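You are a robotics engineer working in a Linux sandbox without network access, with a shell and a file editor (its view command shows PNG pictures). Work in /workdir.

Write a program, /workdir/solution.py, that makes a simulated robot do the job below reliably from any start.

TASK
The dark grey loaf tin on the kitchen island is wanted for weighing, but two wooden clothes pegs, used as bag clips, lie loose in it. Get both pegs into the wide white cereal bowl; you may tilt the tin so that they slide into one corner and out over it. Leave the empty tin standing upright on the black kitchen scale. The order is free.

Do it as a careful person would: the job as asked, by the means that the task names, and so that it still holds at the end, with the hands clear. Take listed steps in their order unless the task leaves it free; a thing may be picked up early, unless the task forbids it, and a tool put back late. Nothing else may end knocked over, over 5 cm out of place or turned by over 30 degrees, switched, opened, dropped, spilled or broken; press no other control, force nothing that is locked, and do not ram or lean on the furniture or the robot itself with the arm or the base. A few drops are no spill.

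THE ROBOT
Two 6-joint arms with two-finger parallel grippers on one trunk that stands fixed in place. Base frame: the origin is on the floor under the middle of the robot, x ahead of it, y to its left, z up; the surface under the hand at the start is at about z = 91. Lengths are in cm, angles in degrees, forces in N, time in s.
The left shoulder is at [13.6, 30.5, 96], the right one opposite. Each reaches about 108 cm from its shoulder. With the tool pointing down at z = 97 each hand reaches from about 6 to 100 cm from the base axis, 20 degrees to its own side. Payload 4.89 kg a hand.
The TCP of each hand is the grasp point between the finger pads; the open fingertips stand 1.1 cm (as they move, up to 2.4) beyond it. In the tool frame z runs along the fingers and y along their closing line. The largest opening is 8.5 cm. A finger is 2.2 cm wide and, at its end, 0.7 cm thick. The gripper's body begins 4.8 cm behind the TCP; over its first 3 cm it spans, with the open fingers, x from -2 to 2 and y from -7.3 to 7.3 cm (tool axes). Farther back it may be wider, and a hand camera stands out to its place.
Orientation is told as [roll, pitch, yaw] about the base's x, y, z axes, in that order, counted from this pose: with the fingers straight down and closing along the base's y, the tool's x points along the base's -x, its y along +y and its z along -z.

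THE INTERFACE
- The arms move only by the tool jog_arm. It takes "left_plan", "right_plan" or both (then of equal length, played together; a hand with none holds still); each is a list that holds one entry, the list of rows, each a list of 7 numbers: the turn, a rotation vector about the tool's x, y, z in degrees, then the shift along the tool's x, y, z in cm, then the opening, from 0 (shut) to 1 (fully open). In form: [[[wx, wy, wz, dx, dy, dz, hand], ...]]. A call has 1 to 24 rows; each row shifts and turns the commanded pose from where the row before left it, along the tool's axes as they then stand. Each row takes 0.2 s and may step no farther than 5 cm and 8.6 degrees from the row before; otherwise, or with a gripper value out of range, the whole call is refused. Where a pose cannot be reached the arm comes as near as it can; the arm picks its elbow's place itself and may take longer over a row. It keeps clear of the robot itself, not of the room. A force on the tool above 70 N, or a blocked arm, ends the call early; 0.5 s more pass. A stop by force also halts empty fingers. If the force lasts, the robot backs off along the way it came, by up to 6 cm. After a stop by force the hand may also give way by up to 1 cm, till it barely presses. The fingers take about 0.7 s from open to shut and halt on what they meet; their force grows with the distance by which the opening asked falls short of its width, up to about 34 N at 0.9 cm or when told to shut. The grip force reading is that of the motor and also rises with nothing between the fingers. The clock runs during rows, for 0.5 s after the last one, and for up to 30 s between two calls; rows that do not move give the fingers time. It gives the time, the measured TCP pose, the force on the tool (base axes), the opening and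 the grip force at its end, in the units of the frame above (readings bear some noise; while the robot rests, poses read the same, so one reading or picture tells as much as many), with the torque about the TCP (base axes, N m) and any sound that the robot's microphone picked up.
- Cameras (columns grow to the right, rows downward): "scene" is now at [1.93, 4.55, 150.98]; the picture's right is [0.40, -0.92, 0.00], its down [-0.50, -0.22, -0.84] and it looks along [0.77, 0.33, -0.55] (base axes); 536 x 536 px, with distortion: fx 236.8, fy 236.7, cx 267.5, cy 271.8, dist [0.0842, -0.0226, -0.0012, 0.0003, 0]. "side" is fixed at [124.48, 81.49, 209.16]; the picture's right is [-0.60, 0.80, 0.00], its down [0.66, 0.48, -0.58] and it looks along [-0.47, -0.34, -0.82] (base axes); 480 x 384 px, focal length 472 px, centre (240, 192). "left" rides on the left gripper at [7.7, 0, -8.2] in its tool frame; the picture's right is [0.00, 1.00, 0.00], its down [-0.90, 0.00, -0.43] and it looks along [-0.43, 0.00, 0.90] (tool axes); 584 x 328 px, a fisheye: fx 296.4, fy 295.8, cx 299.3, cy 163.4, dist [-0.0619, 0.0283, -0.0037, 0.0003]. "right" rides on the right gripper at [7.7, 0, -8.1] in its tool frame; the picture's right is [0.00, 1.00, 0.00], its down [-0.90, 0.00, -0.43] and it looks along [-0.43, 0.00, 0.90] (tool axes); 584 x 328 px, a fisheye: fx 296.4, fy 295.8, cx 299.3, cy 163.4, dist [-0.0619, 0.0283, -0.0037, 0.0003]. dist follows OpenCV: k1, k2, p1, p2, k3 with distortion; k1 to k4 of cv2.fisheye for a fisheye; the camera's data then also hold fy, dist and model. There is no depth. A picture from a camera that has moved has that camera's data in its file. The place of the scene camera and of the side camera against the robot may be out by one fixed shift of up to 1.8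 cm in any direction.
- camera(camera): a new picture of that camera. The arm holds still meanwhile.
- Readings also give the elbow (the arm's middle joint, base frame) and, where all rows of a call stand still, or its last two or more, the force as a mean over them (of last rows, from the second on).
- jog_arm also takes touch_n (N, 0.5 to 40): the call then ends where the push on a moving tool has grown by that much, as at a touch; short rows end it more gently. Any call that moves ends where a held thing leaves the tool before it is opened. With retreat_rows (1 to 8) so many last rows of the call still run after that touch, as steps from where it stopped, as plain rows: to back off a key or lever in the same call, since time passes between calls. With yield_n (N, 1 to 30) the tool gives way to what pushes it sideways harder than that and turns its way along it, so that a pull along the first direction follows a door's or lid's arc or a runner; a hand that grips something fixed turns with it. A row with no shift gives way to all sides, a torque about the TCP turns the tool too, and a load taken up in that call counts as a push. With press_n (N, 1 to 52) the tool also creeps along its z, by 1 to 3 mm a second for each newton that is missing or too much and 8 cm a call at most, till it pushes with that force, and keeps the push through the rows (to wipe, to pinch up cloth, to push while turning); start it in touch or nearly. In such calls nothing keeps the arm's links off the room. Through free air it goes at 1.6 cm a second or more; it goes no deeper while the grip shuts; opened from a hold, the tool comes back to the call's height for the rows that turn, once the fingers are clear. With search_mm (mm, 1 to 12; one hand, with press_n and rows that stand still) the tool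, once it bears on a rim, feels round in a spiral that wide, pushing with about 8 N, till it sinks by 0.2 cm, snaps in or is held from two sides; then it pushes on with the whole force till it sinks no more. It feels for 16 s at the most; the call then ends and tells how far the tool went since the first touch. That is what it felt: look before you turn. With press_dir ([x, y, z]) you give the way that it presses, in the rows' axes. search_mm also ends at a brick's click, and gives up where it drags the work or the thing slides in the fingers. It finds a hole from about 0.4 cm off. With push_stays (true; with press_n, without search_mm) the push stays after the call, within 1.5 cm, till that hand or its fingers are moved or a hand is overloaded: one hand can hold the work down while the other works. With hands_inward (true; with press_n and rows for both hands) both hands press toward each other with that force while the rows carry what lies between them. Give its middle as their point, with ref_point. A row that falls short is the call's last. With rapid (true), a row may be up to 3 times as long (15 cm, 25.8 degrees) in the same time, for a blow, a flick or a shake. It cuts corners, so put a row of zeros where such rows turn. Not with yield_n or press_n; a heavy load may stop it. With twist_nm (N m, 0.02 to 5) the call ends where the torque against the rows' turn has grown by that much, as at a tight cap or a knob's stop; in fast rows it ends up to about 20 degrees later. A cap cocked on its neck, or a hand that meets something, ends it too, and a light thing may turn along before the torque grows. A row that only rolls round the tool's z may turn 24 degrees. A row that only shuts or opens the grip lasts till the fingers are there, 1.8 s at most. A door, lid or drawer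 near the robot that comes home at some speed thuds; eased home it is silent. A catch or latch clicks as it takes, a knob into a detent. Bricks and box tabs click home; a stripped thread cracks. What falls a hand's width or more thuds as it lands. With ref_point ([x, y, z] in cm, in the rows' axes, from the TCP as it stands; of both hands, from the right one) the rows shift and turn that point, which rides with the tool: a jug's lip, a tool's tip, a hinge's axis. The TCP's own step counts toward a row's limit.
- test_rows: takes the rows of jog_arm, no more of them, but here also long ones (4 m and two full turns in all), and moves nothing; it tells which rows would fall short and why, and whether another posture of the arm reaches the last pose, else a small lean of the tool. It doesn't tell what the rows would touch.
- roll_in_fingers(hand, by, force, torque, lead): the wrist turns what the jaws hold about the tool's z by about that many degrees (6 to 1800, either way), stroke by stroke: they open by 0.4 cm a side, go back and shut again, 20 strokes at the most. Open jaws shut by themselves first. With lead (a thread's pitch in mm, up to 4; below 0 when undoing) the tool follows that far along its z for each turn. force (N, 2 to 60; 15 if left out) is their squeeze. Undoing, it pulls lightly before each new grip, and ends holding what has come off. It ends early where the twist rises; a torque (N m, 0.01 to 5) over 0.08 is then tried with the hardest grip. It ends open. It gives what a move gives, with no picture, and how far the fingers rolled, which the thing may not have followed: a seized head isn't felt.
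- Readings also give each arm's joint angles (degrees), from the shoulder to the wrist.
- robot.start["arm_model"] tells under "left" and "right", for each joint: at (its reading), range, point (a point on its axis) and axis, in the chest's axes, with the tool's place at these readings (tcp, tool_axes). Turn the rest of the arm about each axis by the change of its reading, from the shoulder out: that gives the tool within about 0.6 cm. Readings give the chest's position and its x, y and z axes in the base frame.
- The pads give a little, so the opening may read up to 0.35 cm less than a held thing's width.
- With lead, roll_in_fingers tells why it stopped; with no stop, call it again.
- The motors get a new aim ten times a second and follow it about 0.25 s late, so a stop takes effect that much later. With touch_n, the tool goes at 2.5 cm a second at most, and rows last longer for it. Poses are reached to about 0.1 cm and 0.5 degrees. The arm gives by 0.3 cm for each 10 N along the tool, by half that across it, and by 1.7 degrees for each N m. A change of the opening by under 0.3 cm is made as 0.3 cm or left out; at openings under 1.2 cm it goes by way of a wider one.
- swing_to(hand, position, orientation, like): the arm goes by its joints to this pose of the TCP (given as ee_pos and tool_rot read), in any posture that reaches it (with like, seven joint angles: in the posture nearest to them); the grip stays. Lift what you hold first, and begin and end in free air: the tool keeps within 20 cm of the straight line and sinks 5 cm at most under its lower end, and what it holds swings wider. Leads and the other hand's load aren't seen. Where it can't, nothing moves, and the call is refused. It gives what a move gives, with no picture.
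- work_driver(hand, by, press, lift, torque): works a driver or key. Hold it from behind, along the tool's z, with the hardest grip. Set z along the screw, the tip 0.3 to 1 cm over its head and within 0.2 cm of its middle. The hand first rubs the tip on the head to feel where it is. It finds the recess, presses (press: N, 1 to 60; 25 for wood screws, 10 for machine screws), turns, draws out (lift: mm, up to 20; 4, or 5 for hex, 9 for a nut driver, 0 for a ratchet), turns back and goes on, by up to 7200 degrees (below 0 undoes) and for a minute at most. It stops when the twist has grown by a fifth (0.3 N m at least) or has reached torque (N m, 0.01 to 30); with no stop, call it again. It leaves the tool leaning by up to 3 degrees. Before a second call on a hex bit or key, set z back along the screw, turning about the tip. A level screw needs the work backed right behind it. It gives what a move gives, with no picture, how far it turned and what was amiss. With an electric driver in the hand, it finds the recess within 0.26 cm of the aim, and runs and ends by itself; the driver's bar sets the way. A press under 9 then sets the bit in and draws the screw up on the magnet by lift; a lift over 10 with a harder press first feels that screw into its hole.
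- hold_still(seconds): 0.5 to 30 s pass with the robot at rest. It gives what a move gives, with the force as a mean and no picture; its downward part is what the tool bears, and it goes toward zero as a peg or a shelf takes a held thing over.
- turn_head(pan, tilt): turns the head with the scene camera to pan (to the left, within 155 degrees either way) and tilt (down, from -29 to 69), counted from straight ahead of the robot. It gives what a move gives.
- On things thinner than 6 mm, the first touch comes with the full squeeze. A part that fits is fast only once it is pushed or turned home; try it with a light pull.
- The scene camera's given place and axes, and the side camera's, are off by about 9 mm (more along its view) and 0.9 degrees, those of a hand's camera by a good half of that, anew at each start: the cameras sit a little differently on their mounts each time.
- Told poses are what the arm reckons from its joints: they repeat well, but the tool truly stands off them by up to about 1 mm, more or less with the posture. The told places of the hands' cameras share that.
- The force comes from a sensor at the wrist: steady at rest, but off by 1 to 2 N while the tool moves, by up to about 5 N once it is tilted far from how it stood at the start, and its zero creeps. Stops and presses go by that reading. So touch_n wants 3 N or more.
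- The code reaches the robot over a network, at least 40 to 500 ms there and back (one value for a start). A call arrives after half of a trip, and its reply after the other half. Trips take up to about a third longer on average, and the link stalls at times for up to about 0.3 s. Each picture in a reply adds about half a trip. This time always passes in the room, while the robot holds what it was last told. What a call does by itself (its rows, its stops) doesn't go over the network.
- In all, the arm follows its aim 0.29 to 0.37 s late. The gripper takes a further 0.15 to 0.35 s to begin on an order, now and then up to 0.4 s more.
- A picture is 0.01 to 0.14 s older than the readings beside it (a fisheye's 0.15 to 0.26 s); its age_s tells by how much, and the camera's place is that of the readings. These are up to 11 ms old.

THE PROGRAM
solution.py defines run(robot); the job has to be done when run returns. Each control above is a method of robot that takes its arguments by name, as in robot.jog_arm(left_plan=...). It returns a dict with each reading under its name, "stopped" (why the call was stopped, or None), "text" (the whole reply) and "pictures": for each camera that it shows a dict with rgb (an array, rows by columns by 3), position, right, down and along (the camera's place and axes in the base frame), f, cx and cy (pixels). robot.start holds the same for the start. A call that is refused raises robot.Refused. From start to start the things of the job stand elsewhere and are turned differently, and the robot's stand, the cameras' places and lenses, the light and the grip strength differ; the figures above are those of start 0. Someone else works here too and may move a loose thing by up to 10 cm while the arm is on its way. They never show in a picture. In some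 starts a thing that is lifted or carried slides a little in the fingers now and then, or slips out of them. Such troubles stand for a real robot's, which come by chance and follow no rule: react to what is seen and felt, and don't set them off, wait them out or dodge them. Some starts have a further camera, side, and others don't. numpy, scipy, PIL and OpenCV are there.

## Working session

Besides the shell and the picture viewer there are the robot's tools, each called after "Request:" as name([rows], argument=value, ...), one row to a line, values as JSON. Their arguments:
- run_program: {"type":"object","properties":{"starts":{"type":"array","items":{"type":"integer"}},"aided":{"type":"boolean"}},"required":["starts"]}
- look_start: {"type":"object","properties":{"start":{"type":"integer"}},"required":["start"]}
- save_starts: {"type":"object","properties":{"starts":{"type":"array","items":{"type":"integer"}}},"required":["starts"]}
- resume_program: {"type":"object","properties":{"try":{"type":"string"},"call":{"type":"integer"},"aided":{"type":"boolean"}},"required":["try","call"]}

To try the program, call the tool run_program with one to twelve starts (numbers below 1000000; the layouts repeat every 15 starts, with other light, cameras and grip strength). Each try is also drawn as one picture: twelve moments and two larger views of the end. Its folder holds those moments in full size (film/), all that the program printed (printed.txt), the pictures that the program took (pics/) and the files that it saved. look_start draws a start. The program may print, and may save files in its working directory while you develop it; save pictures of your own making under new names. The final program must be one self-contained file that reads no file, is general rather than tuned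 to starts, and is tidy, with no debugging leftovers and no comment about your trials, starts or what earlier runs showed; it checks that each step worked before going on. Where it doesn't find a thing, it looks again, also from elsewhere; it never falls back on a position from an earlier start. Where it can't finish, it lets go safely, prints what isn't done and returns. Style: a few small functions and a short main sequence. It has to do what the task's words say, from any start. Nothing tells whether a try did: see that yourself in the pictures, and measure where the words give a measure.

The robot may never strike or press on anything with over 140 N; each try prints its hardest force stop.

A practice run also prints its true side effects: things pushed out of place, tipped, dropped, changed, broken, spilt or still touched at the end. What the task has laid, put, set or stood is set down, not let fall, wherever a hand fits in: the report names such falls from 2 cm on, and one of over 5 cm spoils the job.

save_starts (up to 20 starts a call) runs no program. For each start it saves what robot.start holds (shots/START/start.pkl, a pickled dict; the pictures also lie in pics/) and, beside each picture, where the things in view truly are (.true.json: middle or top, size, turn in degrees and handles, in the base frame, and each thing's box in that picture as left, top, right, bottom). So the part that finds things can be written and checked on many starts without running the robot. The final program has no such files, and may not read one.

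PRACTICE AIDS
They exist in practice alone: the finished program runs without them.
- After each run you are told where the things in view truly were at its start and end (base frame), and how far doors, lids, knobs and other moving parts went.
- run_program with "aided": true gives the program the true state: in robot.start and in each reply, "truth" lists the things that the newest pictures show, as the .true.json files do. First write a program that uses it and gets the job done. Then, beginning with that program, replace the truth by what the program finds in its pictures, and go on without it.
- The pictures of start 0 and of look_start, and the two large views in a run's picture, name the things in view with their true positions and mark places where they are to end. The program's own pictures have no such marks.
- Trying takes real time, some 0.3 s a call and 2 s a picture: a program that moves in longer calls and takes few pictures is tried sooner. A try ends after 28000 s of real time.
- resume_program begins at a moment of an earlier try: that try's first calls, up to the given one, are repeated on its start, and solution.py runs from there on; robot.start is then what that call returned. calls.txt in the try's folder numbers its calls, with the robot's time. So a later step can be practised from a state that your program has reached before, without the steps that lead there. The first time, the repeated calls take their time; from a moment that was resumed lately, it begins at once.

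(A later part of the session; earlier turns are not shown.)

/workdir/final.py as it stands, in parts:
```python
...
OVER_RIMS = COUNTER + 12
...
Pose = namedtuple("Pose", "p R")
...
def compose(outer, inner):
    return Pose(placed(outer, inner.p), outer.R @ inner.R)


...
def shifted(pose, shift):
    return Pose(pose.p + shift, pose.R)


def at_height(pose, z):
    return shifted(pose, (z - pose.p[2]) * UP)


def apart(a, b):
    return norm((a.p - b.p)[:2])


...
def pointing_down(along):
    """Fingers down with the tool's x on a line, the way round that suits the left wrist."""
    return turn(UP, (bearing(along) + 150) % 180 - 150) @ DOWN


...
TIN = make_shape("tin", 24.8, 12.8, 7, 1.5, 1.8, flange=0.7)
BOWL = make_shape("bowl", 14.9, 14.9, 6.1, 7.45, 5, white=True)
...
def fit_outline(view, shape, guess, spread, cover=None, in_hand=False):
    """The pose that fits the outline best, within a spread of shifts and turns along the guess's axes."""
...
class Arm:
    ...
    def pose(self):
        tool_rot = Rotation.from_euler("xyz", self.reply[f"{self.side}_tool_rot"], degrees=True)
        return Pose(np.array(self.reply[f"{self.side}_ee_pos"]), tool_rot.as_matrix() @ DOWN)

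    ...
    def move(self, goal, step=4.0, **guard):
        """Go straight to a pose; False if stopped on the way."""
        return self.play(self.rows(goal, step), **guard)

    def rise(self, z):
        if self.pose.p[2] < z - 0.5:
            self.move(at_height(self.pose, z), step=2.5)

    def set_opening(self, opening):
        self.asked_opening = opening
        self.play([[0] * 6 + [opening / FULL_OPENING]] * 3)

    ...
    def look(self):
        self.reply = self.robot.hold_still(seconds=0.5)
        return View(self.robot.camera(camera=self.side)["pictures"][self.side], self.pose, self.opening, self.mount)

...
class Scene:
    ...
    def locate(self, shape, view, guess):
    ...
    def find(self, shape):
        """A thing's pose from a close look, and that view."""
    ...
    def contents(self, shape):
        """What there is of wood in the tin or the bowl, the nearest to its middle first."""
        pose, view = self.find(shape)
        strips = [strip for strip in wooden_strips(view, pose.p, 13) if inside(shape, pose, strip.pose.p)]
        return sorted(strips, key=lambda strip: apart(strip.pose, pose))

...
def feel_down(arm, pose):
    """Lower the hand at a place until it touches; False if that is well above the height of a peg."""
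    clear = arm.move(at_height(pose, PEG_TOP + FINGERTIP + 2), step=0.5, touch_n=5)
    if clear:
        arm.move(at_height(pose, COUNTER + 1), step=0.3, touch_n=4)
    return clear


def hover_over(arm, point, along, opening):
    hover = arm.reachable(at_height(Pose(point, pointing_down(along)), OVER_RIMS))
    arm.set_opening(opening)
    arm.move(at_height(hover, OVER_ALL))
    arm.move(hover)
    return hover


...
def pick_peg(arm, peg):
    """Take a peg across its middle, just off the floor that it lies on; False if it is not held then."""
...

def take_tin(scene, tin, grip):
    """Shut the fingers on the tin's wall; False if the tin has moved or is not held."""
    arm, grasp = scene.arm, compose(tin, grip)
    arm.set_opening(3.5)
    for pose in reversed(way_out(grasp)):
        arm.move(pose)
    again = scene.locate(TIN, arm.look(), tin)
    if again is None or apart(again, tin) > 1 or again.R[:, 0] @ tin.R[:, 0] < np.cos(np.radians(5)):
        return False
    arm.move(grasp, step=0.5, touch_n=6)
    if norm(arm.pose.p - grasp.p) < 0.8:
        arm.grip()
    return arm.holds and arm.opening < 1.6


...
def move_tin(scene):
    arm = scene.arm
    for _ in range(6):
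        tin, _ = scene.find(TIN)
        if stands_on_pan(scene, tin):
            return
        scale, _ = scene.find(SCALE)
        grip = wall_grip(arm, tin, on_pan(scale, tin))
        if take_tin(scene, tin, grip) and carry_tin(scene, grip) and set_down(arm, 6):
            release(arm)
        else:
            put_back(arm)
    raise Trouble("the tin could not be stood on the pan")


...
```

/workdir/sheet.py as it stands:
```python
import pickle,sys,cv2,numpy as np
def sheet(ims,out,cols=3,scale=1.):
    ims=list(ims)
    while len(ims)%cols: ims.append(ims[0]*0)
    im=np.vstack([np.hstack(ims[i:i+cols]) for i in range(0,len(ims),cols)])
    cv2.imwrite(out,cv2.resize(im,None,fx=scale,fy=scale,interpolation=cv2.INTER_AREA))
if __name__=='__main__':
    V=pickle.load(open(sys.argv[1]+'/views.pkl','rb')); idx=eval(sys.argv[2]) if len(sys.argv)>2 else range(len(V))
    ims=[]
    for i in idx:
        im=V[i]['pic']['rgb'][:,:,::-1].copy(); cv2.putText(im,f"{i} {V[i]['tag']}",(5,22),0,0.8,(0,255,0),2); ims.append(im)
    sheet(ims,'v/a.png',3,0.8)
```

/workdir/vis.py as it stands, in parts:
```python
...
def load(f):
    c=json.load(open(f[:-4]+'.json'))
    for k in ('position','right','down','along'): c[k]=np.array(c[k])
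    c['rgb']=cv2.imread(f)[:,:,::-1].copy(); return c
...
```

```bash
cd /workdir && for s in 107 103 101 115; do echo == $s; awk '/wall_grip/{f=1} f' runs/013_start$s/log.txt | cut -c1-170 | grep -vE "^play.*(\] 3  |XXX)" | head -60; done | head -150
```

```text
== 107
   = wall_grip  P([-0.57 -5.35  4.6 ] yaw-169 tilt42)
play 121.2 3  [94.27, 47.22, 112.83] [16.9, 18.3, -132.0] F [-1.2, -0.5, -0.6] op 3.52 el 41.7 
play 124.3 8  [63.53, 40.09, 109.89] [16.7, 38.7, -124.4] F [-1.8, -0.7, -0.4] op 3.52 el 116.1 
play 126.4 3  [69.09, 43.32, 102.39] [16.8, 38.7, -124.4] F [-2.1, -0.8, -0.3] op 3.52 el 115.1 
LOOK 16 take_tin F [-1.9, -0.8, -0.1]
   = fit_outline ['tin'] P([73.61 37.88 91.  ] yaw-135 tilt0) q0.79 s0.57
   = fit_outline ['tin'] P([70.05 38.55 94.  ] yaw-134 tilt0) q0.63 s0.42
   = fit_outline ['tin'] P([73.85 38.02 91.17] yaw-141 tilt10) q0.75 s0.60
play 132.3 14 {'touch_n': 6} [70.43, 42.12, 95.59] [16.7, 38.7, -124.4] F [-2.1, -0.5, -0.7] op 3.52 el 116.5 
play 134.1 3  [70.42, 42.13, 95.57] [16.3, 38.8, -124.7] F [-2.6, -0.1, -0.2] op 0.77 el 116.4 
   = take_tin  True
play 136.2 7  [70.31, 42.15, 101.61] [16.6, 39.1, -124.5] F [-1.4, -0.5, -5.0] op 0.77 el 113.5 
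LOOK 17 carry_tin F [-1.5, -0.8, -4.9]
   = fit_outline ['tin'] P([74.24 37.92 96.91] yaw-136 tilt3) q0.75 s0.40
play 143.4 22 {'touch_n': 4} [80.52, 45.05, 101.7] [17.3, 38.4, -124.0] F [-2.6, -0.4, -4.7] op 0.77 el 96.7 
LOOK 18 carry_tin F [-2.6, -0.3, -4.4]
   = fit_outline ['tin'] P([84.29 40.93 97.24] yaw-137 tilt3) q0.71 s0.39
play 150.6 22 {'touch_n': 4} [90.92, 48.01, 101.6] [16.8, 39.0, -124.4] F [-2.2, -0.5, -4.4] op 0.77 el 76.2 
LOOK 19 carry_tin F [-2.3, -0.8, -4.4]
   = fit_outline ['tin'] P([94.25 43.85 97.17] yaw-135 tilt1) q0.74 s0.40
play 157.6 22 {'touch_n': 4} [100.96, 50.97, 101.58] [16.6, 38.8, -124.9] F [-2.4, -0.7, -4.9] op 0.77 el 49.5 
LOOK 20 carry_tin F [-2.5, -0.9, -4.7]
   = fit_outline ['tin'] P([104.53  46.51  97.  ] yaw-135 tilt2) q0.71 s0.40
   = fit_outline ['scale'] P([103.35  47.87  91.  ] yaw134 tilt0) q1.00 s0.23
   = locate_scale  P([103.35  47.87  91.  ] yaw134 tilt0)
   = carry_tin  True
play 164.5 31 {'touch_n': 7} [101.01, 50.9, 98.55] [16.7, 38.9, -124.9] F [-1.8, -0.6, -2.4] op 0.77 el 51.5 STOP
   = set_down  True
play 166.1 3  [101.01, 50.9, 98.56] [16.7, 38.9, -124.9] F [-2.2, -0.6, -0.3] op 3.52 el 51.5 
play 167.6 4  [99.85, 52.07, 105.42] [16.7, 38.9, -124.9] F [-2.1, -0.4, -0.3] op 3.52 el 49.8 
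play 169.2 5  [94.1, 48.74, 112.69] [16.7, 38.9, -124.9] F [-1.5, -0.5, -0.4] op 3.52 el 59.1 
play 172.6 12  [96.81, 45.31, 119.17] [22.9, -20.1, -49.2] F [-0.5, -0.7, -0.3] op 3.52 el 28.2 
LOOK 21 look_at F [-0.7, -0.7, -0.5]
   = fit_outline ['tin'] P([108.3   46.55  91.  ] yaw-135 tilt0) q0.47 s1.00
   = fit_outline ['tin'] P([104.43  46.65  94.  ] yaw-135 tilt0) q0.63 s1.00
   = fit_outline ['tin'] P([104.43  46.72  93.83] yaw-135 tilt1) q0.66 s1.00
   = stands_on_pan  True
== 103
   = wall_grip  P([-0.57 -5.35  4.6 ] yaw-169 tilt42)
play 144.8 3  [92.41, 46.11, 114.15] [10.2, 11.0, -133.8] F [0.0, 0.2, -0.1] op 3.53 el 25.6 
play 147.7 9  [58.04, 38.63, 109.89] [17.2, 38.9, -124.2] F [0.2, 0.8, -0.2] op 3.53 el 123.1 
play 149.2 3  [63.78, 41.92, 102.35] [16.2, 38.8, -124.8] F [-0.9, 0.8, -0.1] op 3.53 el 122.6 
LOOK 16 take_tin F [-0.6, 1.0, -0.3]
   = fit_outline ['tin'] P([68.39 36.54 91.  ] yaw-135 tilt0) q0.78 s0.58
   = fit_outline ['tin'] P([64.83 37.14 94.  ] yaw-135 tilt0) q0.70 s0.43
   = fit_outline ['tin'] P([68.8  36.48 91.02] yaw-140 tilt9) q0.76 s0.61
play 155.9 14 {'touch_n': 6} [65.0, 40.94, 95.72] [16.7, 38.5, -124.0] F [-1.2, 0.7, -0.1] op 3.53 el 124.6 
play 157.9 3  [64.99, 40.95, 95.71] [16.2, 38.5, -124.3] F [-2.1, 0.8, 0.0] op 0.76 el 124.4 
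   = take_tin  True
play 160.0 6  [64.94, 40.97, 101.58] [16.6, 38.7, -124.1] F [-0.4, 0.9, -4.6] op 0.76 el 121.2 
LOOK 17 carry_tin F [-0.6, 1.5, -4.2]
   = fit_outline ['tin'] P([68.62 36.54 96.74] yaw-136 tilt1) q0.74 s0.44
play 167.8 22 {'touch_n': 4} [75.11, 43.8, 101.52] [17.0, 38.8, -123.8] F [-1.9, 0.0, -4.0] op 0.79 el 106.0 
LOOK 18 carry_tin F [-1.0, 0.0, -4.4]
   = fit_outline ['tin'] P([78.86 39.6  96.61] yaw-133 tilt1) q0.70 s0.45
play 175.8 22 {'touch_n': 4} [85.41, 46.66, 101.68] [16.8, 39.0, -123.5] F [-0.9, 1.2, -5.0] op 0.79 el 87.4 
LOOK 19 carry_tin F [-1.0, 0.6, -5.0]
   = fit_outline ['tin'] P([88.39 42.5  97.08] yaw-133 tilt3) q0.69 s0.42
play 183.6 22 {'touch_n': 4} [95.71, 49.38, 101.63] [16.8, 39.0, -123.4] F [-0.9, 0.5, -4.2] op 0.79 el 64.5 
LOOK 20 carry_tin F [-0.9, 0.4, -4.4]
   = fit_outline ['tin'] P([99.   45.23 96.9 ] yaw-133 tilt2) q0.74 s0.42
   = fit_outline ['scale'] P([98.1  46.47 91.  ] yaw136 tilt0) q1.00 s0.23
   = locate_scale  P([98.1  46.47 91.  ] yaw136 tilt0)
   = carry_tin  True
play 191.0 31 {'touch_n': 7} [95.65, 49.37, 98.77] [17.2, 38.9, -123.1] F [-0.6, 0.3, 0.2] op 0.76 el 66.4 STOP
   = set_down  True
play 193.1 3  [95.66, 49.38, 98.77] [17.1, 38.9, -123.2] F [-0.5, 0.4, 0.1] op 3.56 el 66.4 
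play 194.8 4  [94.56, 50.44, 105.55] [17.1, 38.9, -123.3] F [-0.4, 0.4, -1.4] op 3.56 el 64.5 
play 196.9 6  [88.78, 47.11, 113.03] [17.2, 39.0, -123.2] F [-0.4, 0.9, -1.0] op 3.56 el 71.3 
play 201.7 12  [92.62, 44.22, 119.64] [18.0, -17.2, -45.5] F [-0.7, 0.7, -1.0] op 3.56 el 33.6 
LOOK 21 look_at F [-0.3, 0.6, -0.9]
   = fit_outline ['tin'] P([102.84  45.33  91.  ] yaw-132 tilt0) q0.49 s1.00
   = fit_outline ['tin'] P([99.32 45.18 94.  ] yaw-132 tilt0) q0.68 s1.00
   = fit_outline ['tin'] P([99.32 45.19 93.98] yaw-132 tilt0) q0.68 s1.00
   = stands_on_pan  True
== 101
   = wall_grip  P([-0.57 -5.35  4.6 ] yaw-169 tilt42)
play 131.0 3  [94.38, 47.17, 112.79] [17.6, 18.4, -131.6] F [-0.7, -0.9, -0.4] op 3.48 el 42.2 
play 133.5 8  [63.45, 39.9, 109.99] [16.7, 38.7, -124.5] F [-1.5, 0.4, 0.4] op 3.48 el 116.1 
play 134.8 3  [69.23, 43.11, 102.41] [16.7, 38.7, -124.5] F [-1.4, 0.5, 1.1] op 3.48 el 114.8 
LOOK 16 take_tin F [-1.2, 0.1, 1.4]
   = fit_outline ['tin'] P([73.54 37.81 91.  ] yaw-135 tilt0) q0.78 s0.54
   = fit_outline ['tin'] P([70.13 38.35 94.  ] yaw-135 tilt0) q0.62 s0.42
   = fit_outline ['tin'] P([73.43 37.87 91.31] yaw-136 tilt3) q0.80 s0.55
play 140.9 14 {'touch_n': 6} [70.37, 42.04, 95.66] [16.7, 38.7, -124.5] F [-1.7, 0.4, 1.3] op 3.48 el 116.5 
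play 142.8 3  [70.38, 42.06, 95.61] [16.2, 38.9, -124.8] F [-1.3, 0.4, 1.2] op 0.77 el 116.5 
   = take_tin  True
play 144.7 6  [70.36, 42.06, 101.6] [16.6, 39.0, -124.5] F [-1.4, 0.3, -3.2] op 0.77 el 113.4 
LOOK 17 carry_tin F [-1.5, 0.1, -3.3]
   = fit_outline ['tin'] P([74.27 37.65 96.8 ] yaw-135 tilt3) q0.82 s0.42
play 151.9 22 {'touch_n': 4} [80.53, 44.96, 101.64] [16.6, 38.7, -124.5] F [-1.1, 0.1, -3.1] op 0.77 el 96.6 
LOOK 18 carry_tin F [-1.0, 0.2, -3.0]
   = fit_outline ['tin'] P([84.41 40.58 96.85] yaw-135 tilt3) q0.77 s0.41
play 158.9 22 {'touch_n': 4} [90.86, 47.91, 101.58] [16.6, 38.8, -124.5] F [-1.3, 0.5, -2.6] op 0.77 el 76.1 
LOOK 19 carry_tin F [-1.2, 0.4, -2.5]
   = fit_outline ['tin'] P([93.54 43.79 97.65] yaw-136 tilt2) q0.73 s0.38
play 165.9 22 {'touch_n': 4} [100.91, 50.89, 101.57] [17.4, 38.5, -124.0] F [-1.4, 0.0, -3.1] op 0.77 el 49.8 
LOOK 20 carry_tin F [-1.7, 0.0, -3.2]
   = fit_outline ['tin'] P([105.11  46.8   96.53] yaw-135 tilt3) q0.75 s0.42
   = fit_outline ['scale'] P([103.38  47.8   91.  ] yaw134 tilt0) q0.99 s0.22
   = locate_scale  P([103.38  47.8   91.  ] yaw134 tilt0)
   = carry_tin  True
play 172.5 31 {'touch_n': 7} [100.81, 50.99, 98.61] [17.9, 38.9, -123.8] F [-1.7, -0.1, -0.4] op 0.77 el 52.6 STOP
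   = set_down  True
play 174.2 3  [100.86, 50.9, 98.62] [17.5, 38.5, -124.0] F [-1.0, 0.1, 1.3] op 3.52 el 52.1 
play 175.7 4  [99.67, 52.08, 105.34] [17.5, 38.5, -124.0] F [-1.4, 0.1, 0.7] op 3.52 el 50.5 
play 177.5 6  [93.92, 48.8, 112.92] [17.5, 38.5, -124.0] F [-1.1, 0.5, 0.9] op 3.52 el 59.4 
play 181.2 12  [97.35, 45.56, 118.66] [23.0, -19.5, -49.4] F [-0.8, -1.0, -0.4] op 3.52 el 25.9 
LOOK 21 look_at F [-0.8, -0.6, -0.5]
   = fit_outline ['tin'] P([108.29  46.47  91.  ] yaw-134 tilt0) q0.47 s1.00
   = fit_outline ['tin'] P([104.45  46.6   94.  ] yaw-134 tilt0) q0.63 s1.00
   = fit_outline ['tin'] P([104.33  46.75  93.92] yaw-134 tilt2) q0.65 s1.00
   = stands_on_pan  True
== 115
   = wall_grip  P([-0.57 -5.35  4.6 ] yaw-169 tilt42)
play 139.8 3  [91.68, 44.86, 113.48] [13.9, 14.5, -133.0] F [1.5, 1.4, 0.9] op 3.52 el 41.8 
play 142.7 9  [59.2, 37.22, 110.01] [17.1, 38.7, -124.1] F [3.4, -0.8, 2.0] op 3.52 el 120.7 
play 144.1 3  [64.89, 40.54, 102.39] [16.1, 38.6, -124.7] F [2.6, -0.5, 3.1] op 3.52 el 120.5 
LOOK 16 take_tin F [3.4, 0.0, 2.7]
   = fit_outline ['tin'] P([69.42 35.19 91.  ] yaw-135 tilt0) q0.76 s0.58
   = fit_outline ['tin'] P([65.8  35.79 94.  ] yaw-134 tilt0) q0.62 s0.42
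   = fit_outline ['tin'] P([69.58 35.15 91.  ] yaw-137 tilt4) q0.76 s0.59
play 150.9 14 {'touch_n': 6} [66.13, 39.29, 95.64] [16.6, 39.0, -124.4] F [2.5, -0.3, 2.2] op 3.52 el 122.5 
play 152.9 3  [66.11, 39.34, 95.6] [16.6, 38.8, -124.5] F [1.5, 1.1, 3.2] op 0.75 el 122.6 
   = take_tin  True
play 155.1 7  [66.1, 39.38, 101.59] [17.0, 38.7, -124.2] F [3.3, -0.5, -1.4] op 0.75 el 119.2 
LOOK 17 carry_tin F [3.5, -0.4, -1.3]
   = fit_outline ['tin'] P([69.89 35.08 96.93] yaw-135 tilt2) q0.77 s0.42
play 162.7 22 {'touch_n': 4} [76.31, 42.28, 101.67] [17.0, 38.7, -124.1] F [3.5, -0.4, -1.2] op 0.75 el 103.6 
LOOK 18 carry_tin F [3.1, -0.4, -1.2]
   = fit_outline ['tin'] P([80.05 38.01 97.02] yaw-136 tilt3) q0.72 s0.41
play 170.4 22 {'touch_n': 4} [86.62, 45.18, 101.56] [16.8, 38.8, -124.7] F [3.1, -0.5, -1.3] op 0.75 el 85.2 
LOOK 19 carry_tin F [2.6, -0.7, -1.9]
   = fit_outline ['tin'] P([89.51 40.82 97.28] yaw-135 tilt1) q0.69 s0.39
play 178.0 22 {'touch_n': 4} [96.73, 48.21, 101.53] [16.8, 38.8, -124.7] F [2.6, 0.0, -0.8] op 0.75 el 62.2 
LOOK 20 carry_tin F [2.7, -0.2, -1.1]
   = fit_outline ['tin'] P([100.05  43.68  97.03] yaw-134 tilt0) q0.71 s0.41
   = fit_outline ['scale'] P([99.1 45.  91. ] yaw134 tilt0) q1.00 s0.23
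   = locate_scale  P([99.1 45.  91. ] yaw134 tilt0)
   = carry_tin  True
play 185.1 31 {'touch_n': 7} [96.69, 48.18, 98.6] [16.4, 39.1, -124.5] F [2.0, -1.1, -0.1] op 0.75 el 63.8 STOP
   = set_down  True
play 186.9 3  [96.71, 48.17, 98.59] [16.4, 39.0, -124.5] F [3.0, -0.7, 2.2] op 3.52 el 63.7 
play 188.6 4  [95.64, 49.22, 105.38] [16.4, 39.0, -124.5] F [3.1, 0.0, 1.9] op 3.52 el 61.9 
play 190.6 6  [89.88, 45.96, 112.94] [16.4, 39.1, -124.4] F [2.5, -0.5, 2.8] op 3.52 el 68.7 
play 195.1 12  [93.71, 42.77, 119.71] [17.7, -17.5, -46.6] F [2.0, 0.2, 0.0] op 3.52 el 29.0 
LOOK 21 look_at F [1.6, 0.0, 0.6]
   = fit_outline ['tin'] P([103.8   43.93  91.  ] yaw-134 tilt0) q0.47 s1.00
   = fit_outline ['tin'] P([100.36  43.9   94.  ] yaw-134 tilt0) q0.65 s1.00
```

View /workdir/runs/013_start107/film.png

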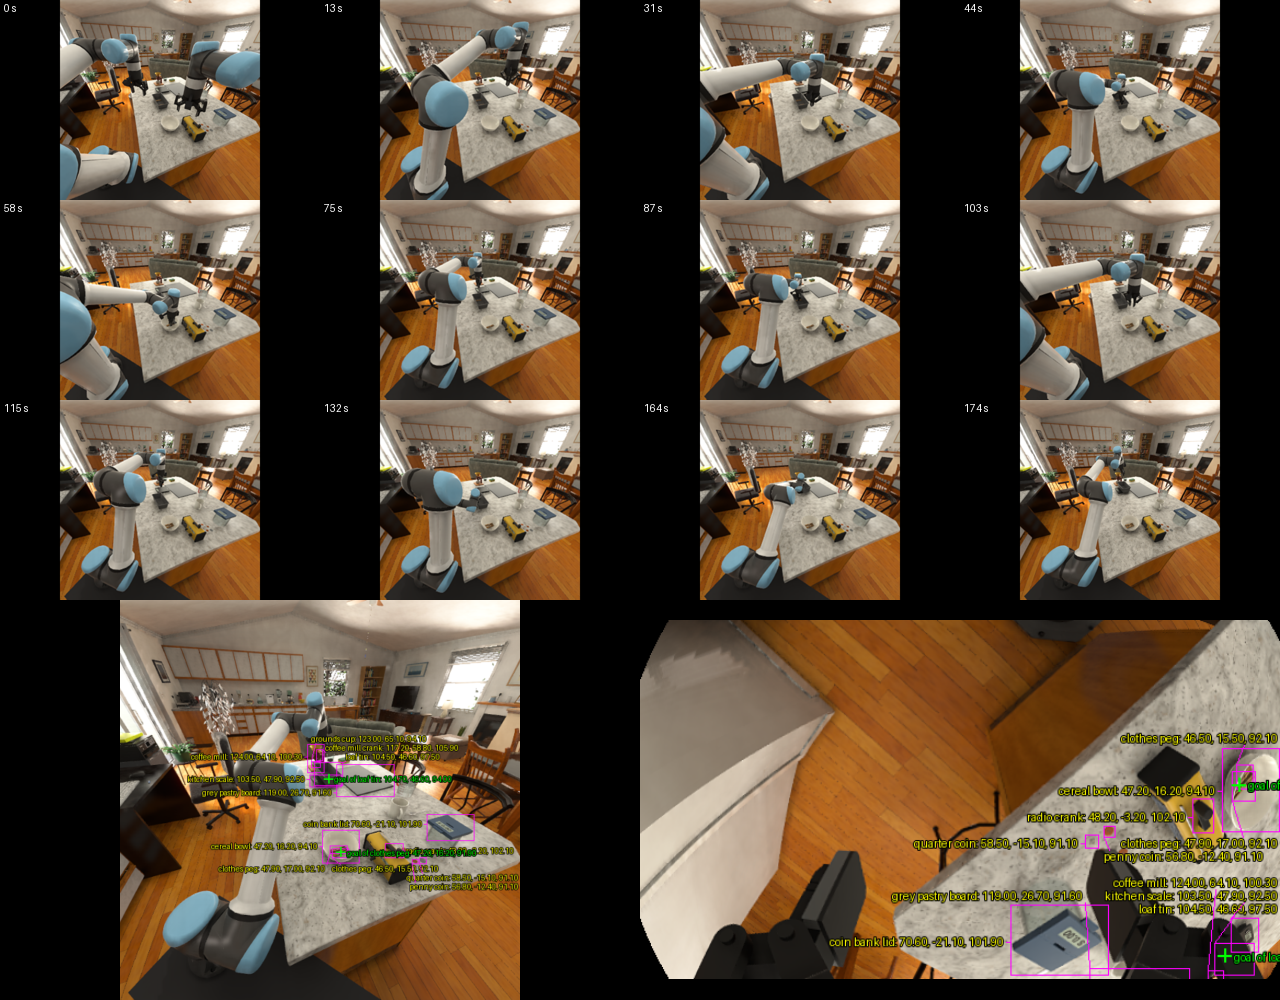

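```bash
cd /workdir && python3 - <<'E'
s=open('final.py').read()
a='''    again = scene.locate(TIN, arm.look(), tin)
    if again is None or apart(again, tin) > 1 or again.R[:, 0] @ tin.R[:, 0] < np.cos(np.radians(5)):
        return False
'''
b='''    again, quality, _ = fit_outline(arm.look(), TIN, tin, [12, 12, 0, 0, 0, 40])
    if quality < 0.4 or apart(again, tin) > 1 or again.R[:, 0] @ tin.R[:, 0] < np.cos(np.radians(5)):
        return False
'''
assert a in s
s=s.replace(a,b).replace('''def take_tin(scene, tin, grip):''','def take_tin(arm, tin, grip):').replace("    arm, grasp = scene.arm, compose(tin, grip)\n","    grasp = compose(tin, grip)\n").replace("take_tin(scene, tin, grip) and","take_tin(arm, tin, grip) and")
open('final.py','w').write(s)
E
cat > exp2_tail.py <<'E'

_mp=move_pegs
def push(arm,peg,to):
    way=(to-peg.p)*[1,1,0]; d=norm(way); way/=d
    feel_down(arm,hover_over(arm,peg.p-0.5*way,way,0)); arm.move(shifted(arm.pose,d*way),step=.3,press_n=4); arm.rise(OVER_RIMS)
def move_pegs(scene):
    arm=scene.arm; scene.find(BOWL); P=scene.contents(TIN); T=scene.known['tin']
    mode=MODE(T)
    _log('##### SETUP',mode)
    u=(P[0].pose.p-T.p)*[1,1,0]; u/=norm(u)
    if mode=='walls':
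        push(arm,P[0].pose,T.p+9.6*u); push(arm,P[1].pose,T.p-8.3*u)
    if mode=='merged':
        push(arm,P[0].pose,T.p-3.6*u)
    if mode=='near':
        push(arm,P[0].pose,T.p-2.3*u)
    if mode=='stray':
        B=scene.known['bowl']
        pick_peg(arm,P[0].pose); spot=(B.p+T.p)/2+[3,-2,0]
        h=Pose(at_height(Pose(spot,0),OVER_RIMS).p,pointing_down(np.array([1,.9,0]))); arm.move(h); feel_down(arm,h); arm.set_opening(arm.opening+.8)
    _log('##### GO')
    _mp(scene)
def move_tin(scene): pass
def MODE(T):
    return {74:'walls',68:'merged',69:'near',65:'stray'}[int(round(T.p[0]))]
E
cat final.py dev_tail.py exp2_tail.py > solution.py
```

```text
(no output)
```

Request:
run_program(starts=[107,103,115,0], aided=true)

```text
start 107: the program ran to its end; ended at 206 s after 142 calls; force stops 0; side effects: none; picture: runs/014_start107/film.png
truly, at the start (base frame, cm): clothes peg middle [70.2, 34.4, 91.9], turned 135.0 degrees; cereal bowl middle [47.2, 16.2, 94.1], turned -28.0 degrees; clothes peg middle [77.3, 41.5, 91.9], turned 135.0 degrees; loaf tin middle [73.8, 38.0, 94.5], turned -135.0 degrees; kitchen scale pan top [104.7, 46.6, 94.0], turned -135.0 degrees; radio crank middle [48.2, -3.2, 102.1], turned to -0.0 degrees (shut 0.0, open 360.0); radio band dial middle [44.5, -0.6, 94.0], turned to 0.0 degrees (shut 0.0, open 120.0); radio switch middle [47.9, 2.7, 94.3], turned to -0.0 degrees (shut 0.0, open 30.0); crank weather radio middle [50.6, -0.8, 95.8], turned -135.0 degrees; quarter coin middle [59.6, -6.3, 91.1], turned 136.0 degrees; nickel coin middle [57.7, -9.6, 91.1], turned 117.0 degrees; penny coin middle [56.8, -12.4, 91.1], turned 155.0 degrees; penny coin middle [61.3, -8.4, 91.1], turned 102.0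 degrees; quarter coin middle [60.1, -10.6, 91.1], turned 83.0 degrees; quarter coin middle [58.5, -15.1, 91.1], turned -171.0 degrees; penny coin middle [61.1, -12.7, 91.1], turned 49.0 degrees
truly, at the end (base frame, cm): clothes peg middle [47.8, 17.1, 92.1], turned 139.0 degrees; cereal bowl middle [47.2, 16.2, 94.1], turned -28.0 degrees; clothes peg middle [46.6, 15.3, 92.1], turned 141.0 degrees; loaf tin middle [73.8, 38.0, 94.5], turned -135.0 degrees; kitchen scale pan top [104.7, 46.6, 94.0], turned -135.0 degrees; kitchen scale tare button middle [94.3, 49.7, 94.1], slid to -0.0 (shut 0.0, open 0.2); kitchen scale middle [103.5, 47.9, 92.5], turned -135.0 degrees; radio crank middle [48.2, -3.2, 102.1], turned to -0.0 degrees (shut 0.0, open 360.0); coin bank lid middle [70.6, -21.1, 101.9], turned to -0.0 degrees (shut 0.0, open 90.0); quarter coin middle [58.5, -15.1, 91.1], turned -171.0 degrees; penny coin middle [56.8, -12.4, 91.1], turned 155.0 degrees
truly, parts that move: radio crank turns from 0 (shut) to 360 (open) degrees: -0 at the start, -0 to -0 on the way, -0 at the end; radio band dial turns from 0 (shut) to 120 (open) degrees: 0 at the start, 0 to 0 on the way, 0 at the end; radio switch turns from 0 (shut) to 30 (open) degrees: -0 at the start, -0 to -0 on the way, -0 at the end; coin bank lid turns from 0 (shut) to 90 (open) degrees: -0 at the start, -0 to -0 on the way, -0 at the end; kitchen scale tare button slides from 0 (shut) to 2 (open) mm: -0 at the start, -0 to -0 on the way, -0 at the end; coffee mill crank turns from 0 (shut) to 360 (open) degrees: -0 at the start, -0 to -0 on the way, -0 at the end
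Done: both pegs lie in the bowl and the empty tin stands on the scale.

start 103: the program ran to its end; ended at 195 s after 119 calls; force stops 0; side effects: none; picture: runs/014_start103/film.png
truly, at the start (base frame, cm): clothes peg middle [64.6, 33.0, 91.9], turned 135.0 degrees; cereal bowl middle [61.1, 9.6, 94.1], turned 135.0 degrees; clothes peg middle [71.7, 40.0, 91.9], turned 135.0 degrees; loaf tin middle [68.2, 36.5, 94.5], turned -135.0 degrees; kitchen scale pan top [99.1, 45.1, 94.0], turned -135.0 degrees; radio crank middle [42.6, -4.6, 102.1], turned to -0.0 degrees (shut 0.0, open 360.0); crank weather radio middle [45.0, -2.3, 95.8], turned -135.0 degrees; radio band dial middle [38.9, -2.1, 94.0], turned to 0.0 degrees (shut 0.0, open 120.0); radio switch middle [42.3, 1.3, 94.3], turned to -0.0 degrees (shut 0.0, open 30.0); nickel coin middle [61.3, -23.3, 91.1], turned -137.0 degrees; quarter coin middle [66.7, -20.4, 91.1], turned 136.0 degrees; nickel coin middle [64.8, -23.8, 91.1], turned 117.0 degrees
truly, at the end (base frame, cm): clothes peg middle [60.5, 9.0, 92.2], turned 135.0 degrees; cereal bowl middle [61.1, 9.6, 94.1], turned 135.0 degrees; clothes peg middle [62.5, 10.7, 92.5], turned 134.0 degrees; loaf tin middle [68.2, 36.5, 94.5], turned -135.0 degrees; kitchen scale pan top [99.1, 45.1, 94.0], turned -135.0 degrees; kitchen scale tare button middle [88.7, 48.2, 94.1], slid to -0.0 (shut 0.0, open 0.2); kitchen scale middle [97.9, 46.4, 92.5], turned -135.0 degrees; radio crank middle [42.6, -4.6, 102.1], turned to -0.0 degrees (shut 0.0, open 360.0); nickel coin middle [61.3, -23.3, 91.1], turned -137.0 degrees; penny coin middle [63.9, -26.5, 91.1], turned 155.0 degrees; quarter coin middle [65.6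, -29.3, 91.1], turned -171.0 degrees; nickel coin middle [64.8, -23.8, 91.1], turned 117.0 degrees; crank weather radio middle [45.0, -2.3, 95.8], turned -135.0 degrees
truly, parts that move: radio crank turns from 0 (shut) to 360 (open) degrees: -0 at the start, -0 to -0 on the way, -0 at the end; radio band dial turns from 0 (shut) to 120 (open) degrees: 0 at the start, 0 to 0 on the way, 0 at the end; radio switch turns from 0 (shut) to 30 (open) degrees: -0 at the start, -0 to -0 on the way, -0 at the end; kitchen scale tare button slides from 0 (shut) to 2 (open) mm: -0 at the start, -0 to -0 on the way, -0 at the end; coffee mill crank turns from 0 (shut) to 360 (open) degrees: -0 at the start, -0 to -0 on the way, -0 at the end
Done: both pegs lie in the bowl and the empty tin stands on the scale.

start 115: the program ran to its end; ended at 187 s after 119 calls; force stops 0; side effects: none; picture: runs/014_start115/film.png
truly, at the start (base frame, cm): clothes peg middle [65.8, 31.7, 91.9], turned 135.0 degrees; cereal bowl middle [60.7, 10.7, 94.1], turned 39.0 degrees; clothes peg middle [72.9, 38.8, 91.9], turned 135.0 degrees; loaf tin middle [69.4, 35.3, 94.5], turned -135.0 degrees; kitchen scale pan top [100.3, 43.9, 94.0], turned -135.0 degrees; radio crank middle [43.8, -5.9, 102.1], turned to -0.0 degrees (shut 0.0, open 360.0); crank weather radio middle [46.2, -3.5, 95.8], turned -135.0 degrees; radio switch middle [43.5, 0.0, 94.3], turned to -0.0 degrees (shut 0.0, open 30.0); radio band dial middle [40.1, -3.3, 94.0], turned to 0.0 degrees (shut 0.0, open 120.0); nickel coin middle [61.3, -23.3, 91.1], turned -137.0 degrees; quarter coin middle [66.7, -20.4, 91.1], turned 136.0 degrees; nickel coin middle [64.8, -23.8, 91.1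], turned 117.0 degrees; penny coin middle [63.9, -26.5, 91.1], turned 155.0 degrees; penny coin middle [68.4, -22.6, 91.1], turned 102.0 degrees; mug middle [77.6, -6.2, 95.8], turned -165.0 degrees; quarter coin middle [67.2, -24.7, 91.1], turned 83.0 degrees
truly, at the end (base frame, cm): clothes peg middle [60.0, 10.0, 92.1], turned 136.0 degrees; cereal bowl middle [60.7, 10.7, 94.1], turned 39.0 degrees; clothes peg middle [61.4, 11.5, 92.1], turned 130.0 degrees; loaf tin middle [69.4, 35.3, 94.5], turned -135.0 degrees; kitchen scale pan top [100.3, 43.9, 94.0], turned -135.0 degrees; kitchen scale tare button middle [89.9, 47.0, 94.1], slid to -0.0 (shut 0.0, open 0.2); radio crank middle [43.8, -5.9, 102.1], turned to -0.0 degrees (shut 0.0, open 360.0); nickel coin middle [61.3, -23.3, 91.1], turned -137.0 degrees; penny coin middle [63.9, -26.5, 91.1], turned 155.0 degrees; quarter coin middle [65.6, -29.3, 91.1], turned -171.0 degrees; coin bank lid middle [77.7, -35.3, 101.9], turned to -0.0 degrees (shut 0.0, open 90.0); nickel coin middle [64.8, -23.8, 91.1], turned 117.0 degrees; quarter coin middle [67.2, -24.7, 91.1], turned 83.0 degrees; penny coin middle [68.2, -26.9, 91.1], turned 49.0 degrees; kitchen scale middle [99.1, 45.2, 92.5], turned -135.0 degrees; quarter coin middle [66.7, -20.4, 91.1], turned 136.0 degrees
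truly, parts that move: radio crank turns from 0 (shut) to 360 (open) degrees: -0 at the start, -0 to -0 on the way, -0 at the end; radio switch turns from 0 (shut) to 30 (open) degrees: -0 at the start, -0 to -0 on the way, -0 at the end; radio band dial turns from 0 (shut) to 120 (open) degrees: 0 at the start, 0 to 0 on the way, 0 at the end; coin bank lid turns from 0 (shut) to 90 (open) degrees: -0 at the start, -0 to -0 on the way, -0 at the end; kitchen scale tare button slides from 0 (shut) to 2 (open) mm: -0 at the start, -0 to -0 on the way, -0 at the end; coffee mill crank turns from 0 (shut) to 360 (open) degrees: -0 at the start, -0 to -0 on the way, -0 at the end
Done: both pegs lie in the bowl and the empty tin stands on the scale.

start 0: the program ran to its end; ended at 168 s after 117 calls; force stops 0; side effects: none; picture: runs/014_start0/film.png
truly, at the start (base frame, cm): clothes peg middle [61.5, 36.1, 91.9], turned 135.0 degrees; cereal bowl middle [64.5, 14.0, 94.1], turned -60.0 degrees; clothes peg middle [68.6, 43.1, 91.9], turned 135.0 degrees; loaf tin middle [65.1, 39.6, 94.5], turned -135.0 degrees; kitchen scale pan top [96.0, 48.2, 94.0], turned -135.0 degrees; radio crank middle [39.5, -1.5, 102.1], turned to -0.0 degrees (shut 0.0, open 360.0); crank weather radio middle [41.9, 0.8, 95.8], turned -135.0 degrees; radio switch middle [39.2, 4.4, 94.3], turned to -0.0 degrees (shut 0.0, open 30.0); radio band dial middle [35.8, 1.0, 94.0], turned to 0.0 degrees (shut 0.0, open 120.0); nickel coin middle [57.8, -19.7, 91.1], turned -137.0 degrees; quarter coin middle [63.1, -16.9, 91.1], turned 136.0 degrees; nickel coin middle [61.2, -20.2, 91.1], turned 117.0 degrees; penny coin middle [60.3, -23.0, 91.1], turned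 155.0 degrees
truly, at the end (base frame, cm): clothes peg middle [65.4, 14.7, 92.2], turned 131.0 degrees; cereal bowl middle [64.5, 14.0, 94.1], turned -59.0 degrees; clothes peg middle [64.0, 13.5, 92.1], turned 139.0 degrees; loaf tin middle [65.1, 39.6, 94.5], turned -135.0 degrees; kitchen scale pan top [96.0, 48.2, 94.0], turned -135.0 degrees; kitchen scale tare button middle [85.6, 51.3, 94.1], slid to -0.0 (shut 0.0, open 0.2); kitchen scale middle [94.8, 49.5, 92.5], turned -135.0 degrees; radio crank middle [39.5, -1.5, 102.1], turned to -0.0 degrees (shut 0.0, open 360.0); coin bank lid middle [74.2, -31.8, 101.9], turned to -0.0 degrees (shut 0.0, open 90.0); nickel coin middle [57.8, -19.7, 91.1], turned -137.0 degrees; penny coin middle [60.3, -23.0, 91.1], turned 155.0 degrees; quarter coin middle [62.1, -25.7, 91.1], turned -171.0 degrees
truly, parts that move: radio crank turns from 0 (shut) to 360 (open) degrees: -0 at the start, -0 to -0 on the way, -0 at the end; radio switch turns from 0 (shut) to 30 (open) degrees: -0 at the start, -0 to -0 on the way, -0 at the end; radio band dial turns from 0 (shut) to 120 (open) degrees: 0 at the start, 0 to 0 on the way, 0 at the end; coin bank lid turns from 0 (shut) to 90 (open) degrees: -0 at the start, -0 to -0 on the way, -0 at the end; kitchen scale tare button slides from 0 (shut) to 2 (open) mm: -0 at the start, -0 to -0 on the way, -0 at the end; coffee mill crank turns from 0 (shut) to 360 (open) degrees: -0 at the start, -0 to -0 on the way, -0 at the end
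Done: both pegs lie in the bowl and the empty tin stands on the scale.
```

```bash
cd /workdir && for s in 107 103 115 0; do echo == $s; awk '/SETUP/{f=1} f' runs/014_start$s/log.txt | grep -E "####|contents \['tin|way_to_room|press_n|pick_peg |stray_peg|!!|single_pegs" | grep -v LOOK | cut -c1-190; done; python3 - <<'E'
import pickle
from sheet import sheet
import cv2
ims=[]
for s in (107,103,115,0):
    V=pickle.load(open(f'runs/014_start{s}/views.pkl','rb'))
    i={107:7,103:7,115:7,0:9}[s]
    for k in (i,-2):
        im=V[k]['pic']['rgb'][:,:,::-1].copy(); cv2.putText(im,f"{s} {k}",(5,22),0,0.8,(0,255,0),2); ims.append(im)
sheet(ims,'v/a.png',2,.8)
E
```

```text
== 107
##### SETUP walls
play 51.6 16 {'press_n': 4} [67.16, 31.87, 94.78] [0.0, 0.2, -137.0] F [1.2, 1.3, 3.8] op 0.0 el 94.6 
play 66.5 12 {'press_n': 4} [79.31, 43.41, 93.78] [0.0, -0.2, -142.0] F [-1.9, -0.8, 4.7] op 0.0 el 72.4 
##### GO
   = contents ['tin'] [P([73.05 37.92 92.3 ] yaw141 tilt0) l6.8 w1.5 a8.7, P([66.85 31.44 92.3 ] yaw135 tilt0) l7.3 w1.7 a10.7]
   = way_to_room  None
   = single_pegs  [P([73.13 37.88 92.3 ] yaw140 tilt0), P([66.72 31.59 92.3 ] yaw135 tilt0)]
   = pick_peg  True
   = contents ['tin'] [P([66.79 31.49 92.3 ] yaw135 tilt0) l7.1 w1.7 a10.7]
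   = way_to_room  [ 0.71  0.71 -0.  ]
play 130.4 8 {'press_n': 4} [68.62, 33.36, 94.76] [0.3, -0.2, -134.6] F [-1.2, -0.9, 4.3] op 0.0 el 92.3 
   = contents ['tin'] [P([68.3  32.95 92.3 ] yaw135 tilt0) l7.1 w1.6 a9.7]
   = way_to_room  [ 0.71  0.71 -0.  ]
play 156.5 8 {'press_n': 4} [70.2, 34.78, 94.78] [0.0, -0.2, -135.0] F [-1.1, -0.8, 3.1] op 0.0 el 89.6 
   = contents ['tin'] [P([69.81 34.43 92.3 ] yaw135 tilt0) l7.2 w1.6 a9.3]
   = way_to_room  None
   = single_pegs  [P([69.81 34.43 92.3 ] yaw135 tilt0)]
   = pick_peg  True
   = contents ['tin'] []
== 103
##### SETUP merged
play 65.5 29 {'press_n': 4} [70.54, 38.86, 94.84] [0.0, 0.0, -137.0] F [-1.0, -0.6, 3.1] op 0.0 el 89.6 
##### GO
   = contents ['tin'] [P([71.42 39.69 92.3 ] yaw135 tilt0) l7.4 w3.0 a18.7]
   = way_to_room  [-0.71 -0.71  0.  ]
play 96.2 8 {'press_n': 4} [69.12, 37.41, 94.85] [0.0, 0.4, -135.0] F [1.5, 1.3, 3.4] op 0.0 el 92.3 
   = contents ['tin'] [P([69.42 37.67 92.3 ] yaw135 tilt0) l7.0 w1.4 a8.4, P([71.82 40.32 92.3 ] yaw135 tilt0) l7.1 w1.5 a8.9]
   = way_to_room  None
   = single_pegs  [P([69.49 37.6  92.3 ] yaw135 tilt0), P([71.87 40.32 92.3 ] yaw135 tilt0)]
   = pick_peg  True
   = contents ['tin'] [P([71.84 40.33 92.3 ] yaw135 tilt0) l7.0 w1.5 a8.8]
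   = way_to_room  None
   = single_pegs  [P([71.84 40.33 92.3 ] yaw135 tilt0)]
   = pick_peg  True
   = contents ['tin'] []
== 115
##### SETUP near
play 60.7 25 {'press_n': 4} [70.85, 36.47, 94.75] [-0.1, -0.1, -137.4] F [-0.6, -0.7, 4.7] op 0.0 el 88.7 
##### GO
   = contents ['tin'] [P([71.08 36.65 92.3 ] yaw135 tilt0) l7.1 w1.6 a9.4, P([72.88 38.85 92.3 ] yaw135 tilt0) l7.1 w1.6 a9.5]
   = way_to_room  [-0.71 -0.71  0.  ]
play 90.6 8 {'press_n': 4} [69.3, 34.75, 94.76] [0.1, -0.2, -135.3] F [0.9, 1.2, 2.8] op 0.0 el 91.4 
   = contents ['tin'] [P([69.56 35.25 92.3 ] yaw135 tilt0) l7.1 w1.4 a8.8, P([72.86 38.85 92.3 ] yaw135 tilt0) l7.0 w1.6 a9.1]
   = way_to_room  None
   = single_pegs  [P([69.61 35.25 92.3 ] yaw135 tilt0), P([72.94 38.87 92.3 ] yaw135 tilt0)]
   = pick_peg  True
   = contents ['tin'] [P([72.85 38.88 92.3 ] yaw135 tilt0) l7.1 w1.6 a9.1]
   = way_to_room  None
   = single_pegs  [P([72.95 38.93 92.3 ] yaw135 tilt0)]
   = pick_peg  True
   = contents ['tin'] []
== 0
##### SETUP stray
   = single_pegs  [P([61.59 36.14 92.3 ] yaw135 tilt0)]
   = pick_peg  True
##### GO
   = contents ['tin'] [P([68.54 43.22 92.3 ] yaw135 tilt0) l7.0 w1.5 a9.1]
   = way_to_room  None
   = single_pegs  [P([68.64 43.22 92.3 ] yaw135 tilt0)]
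   = pick_peg  True
   = contents ['tin'] []
   = single_pegs  [P([68.06 25.12 92.3 ] yaw43 tilt0), P([63.77 13.66 92.3 ] yaw139 tilt0)]
   = single_pegs  [P([68.24 24.91 92.3 ] yaw41 tilt0)]
   = stray_peg  P([68.24 24.91 92.3 ] yaw41 tilt0)
   = single_pegs  [P([68.14 24.86 92.3 ] yaw42 tilt0)]
   = pick_peg  True
   = contents ['tin'] []
```

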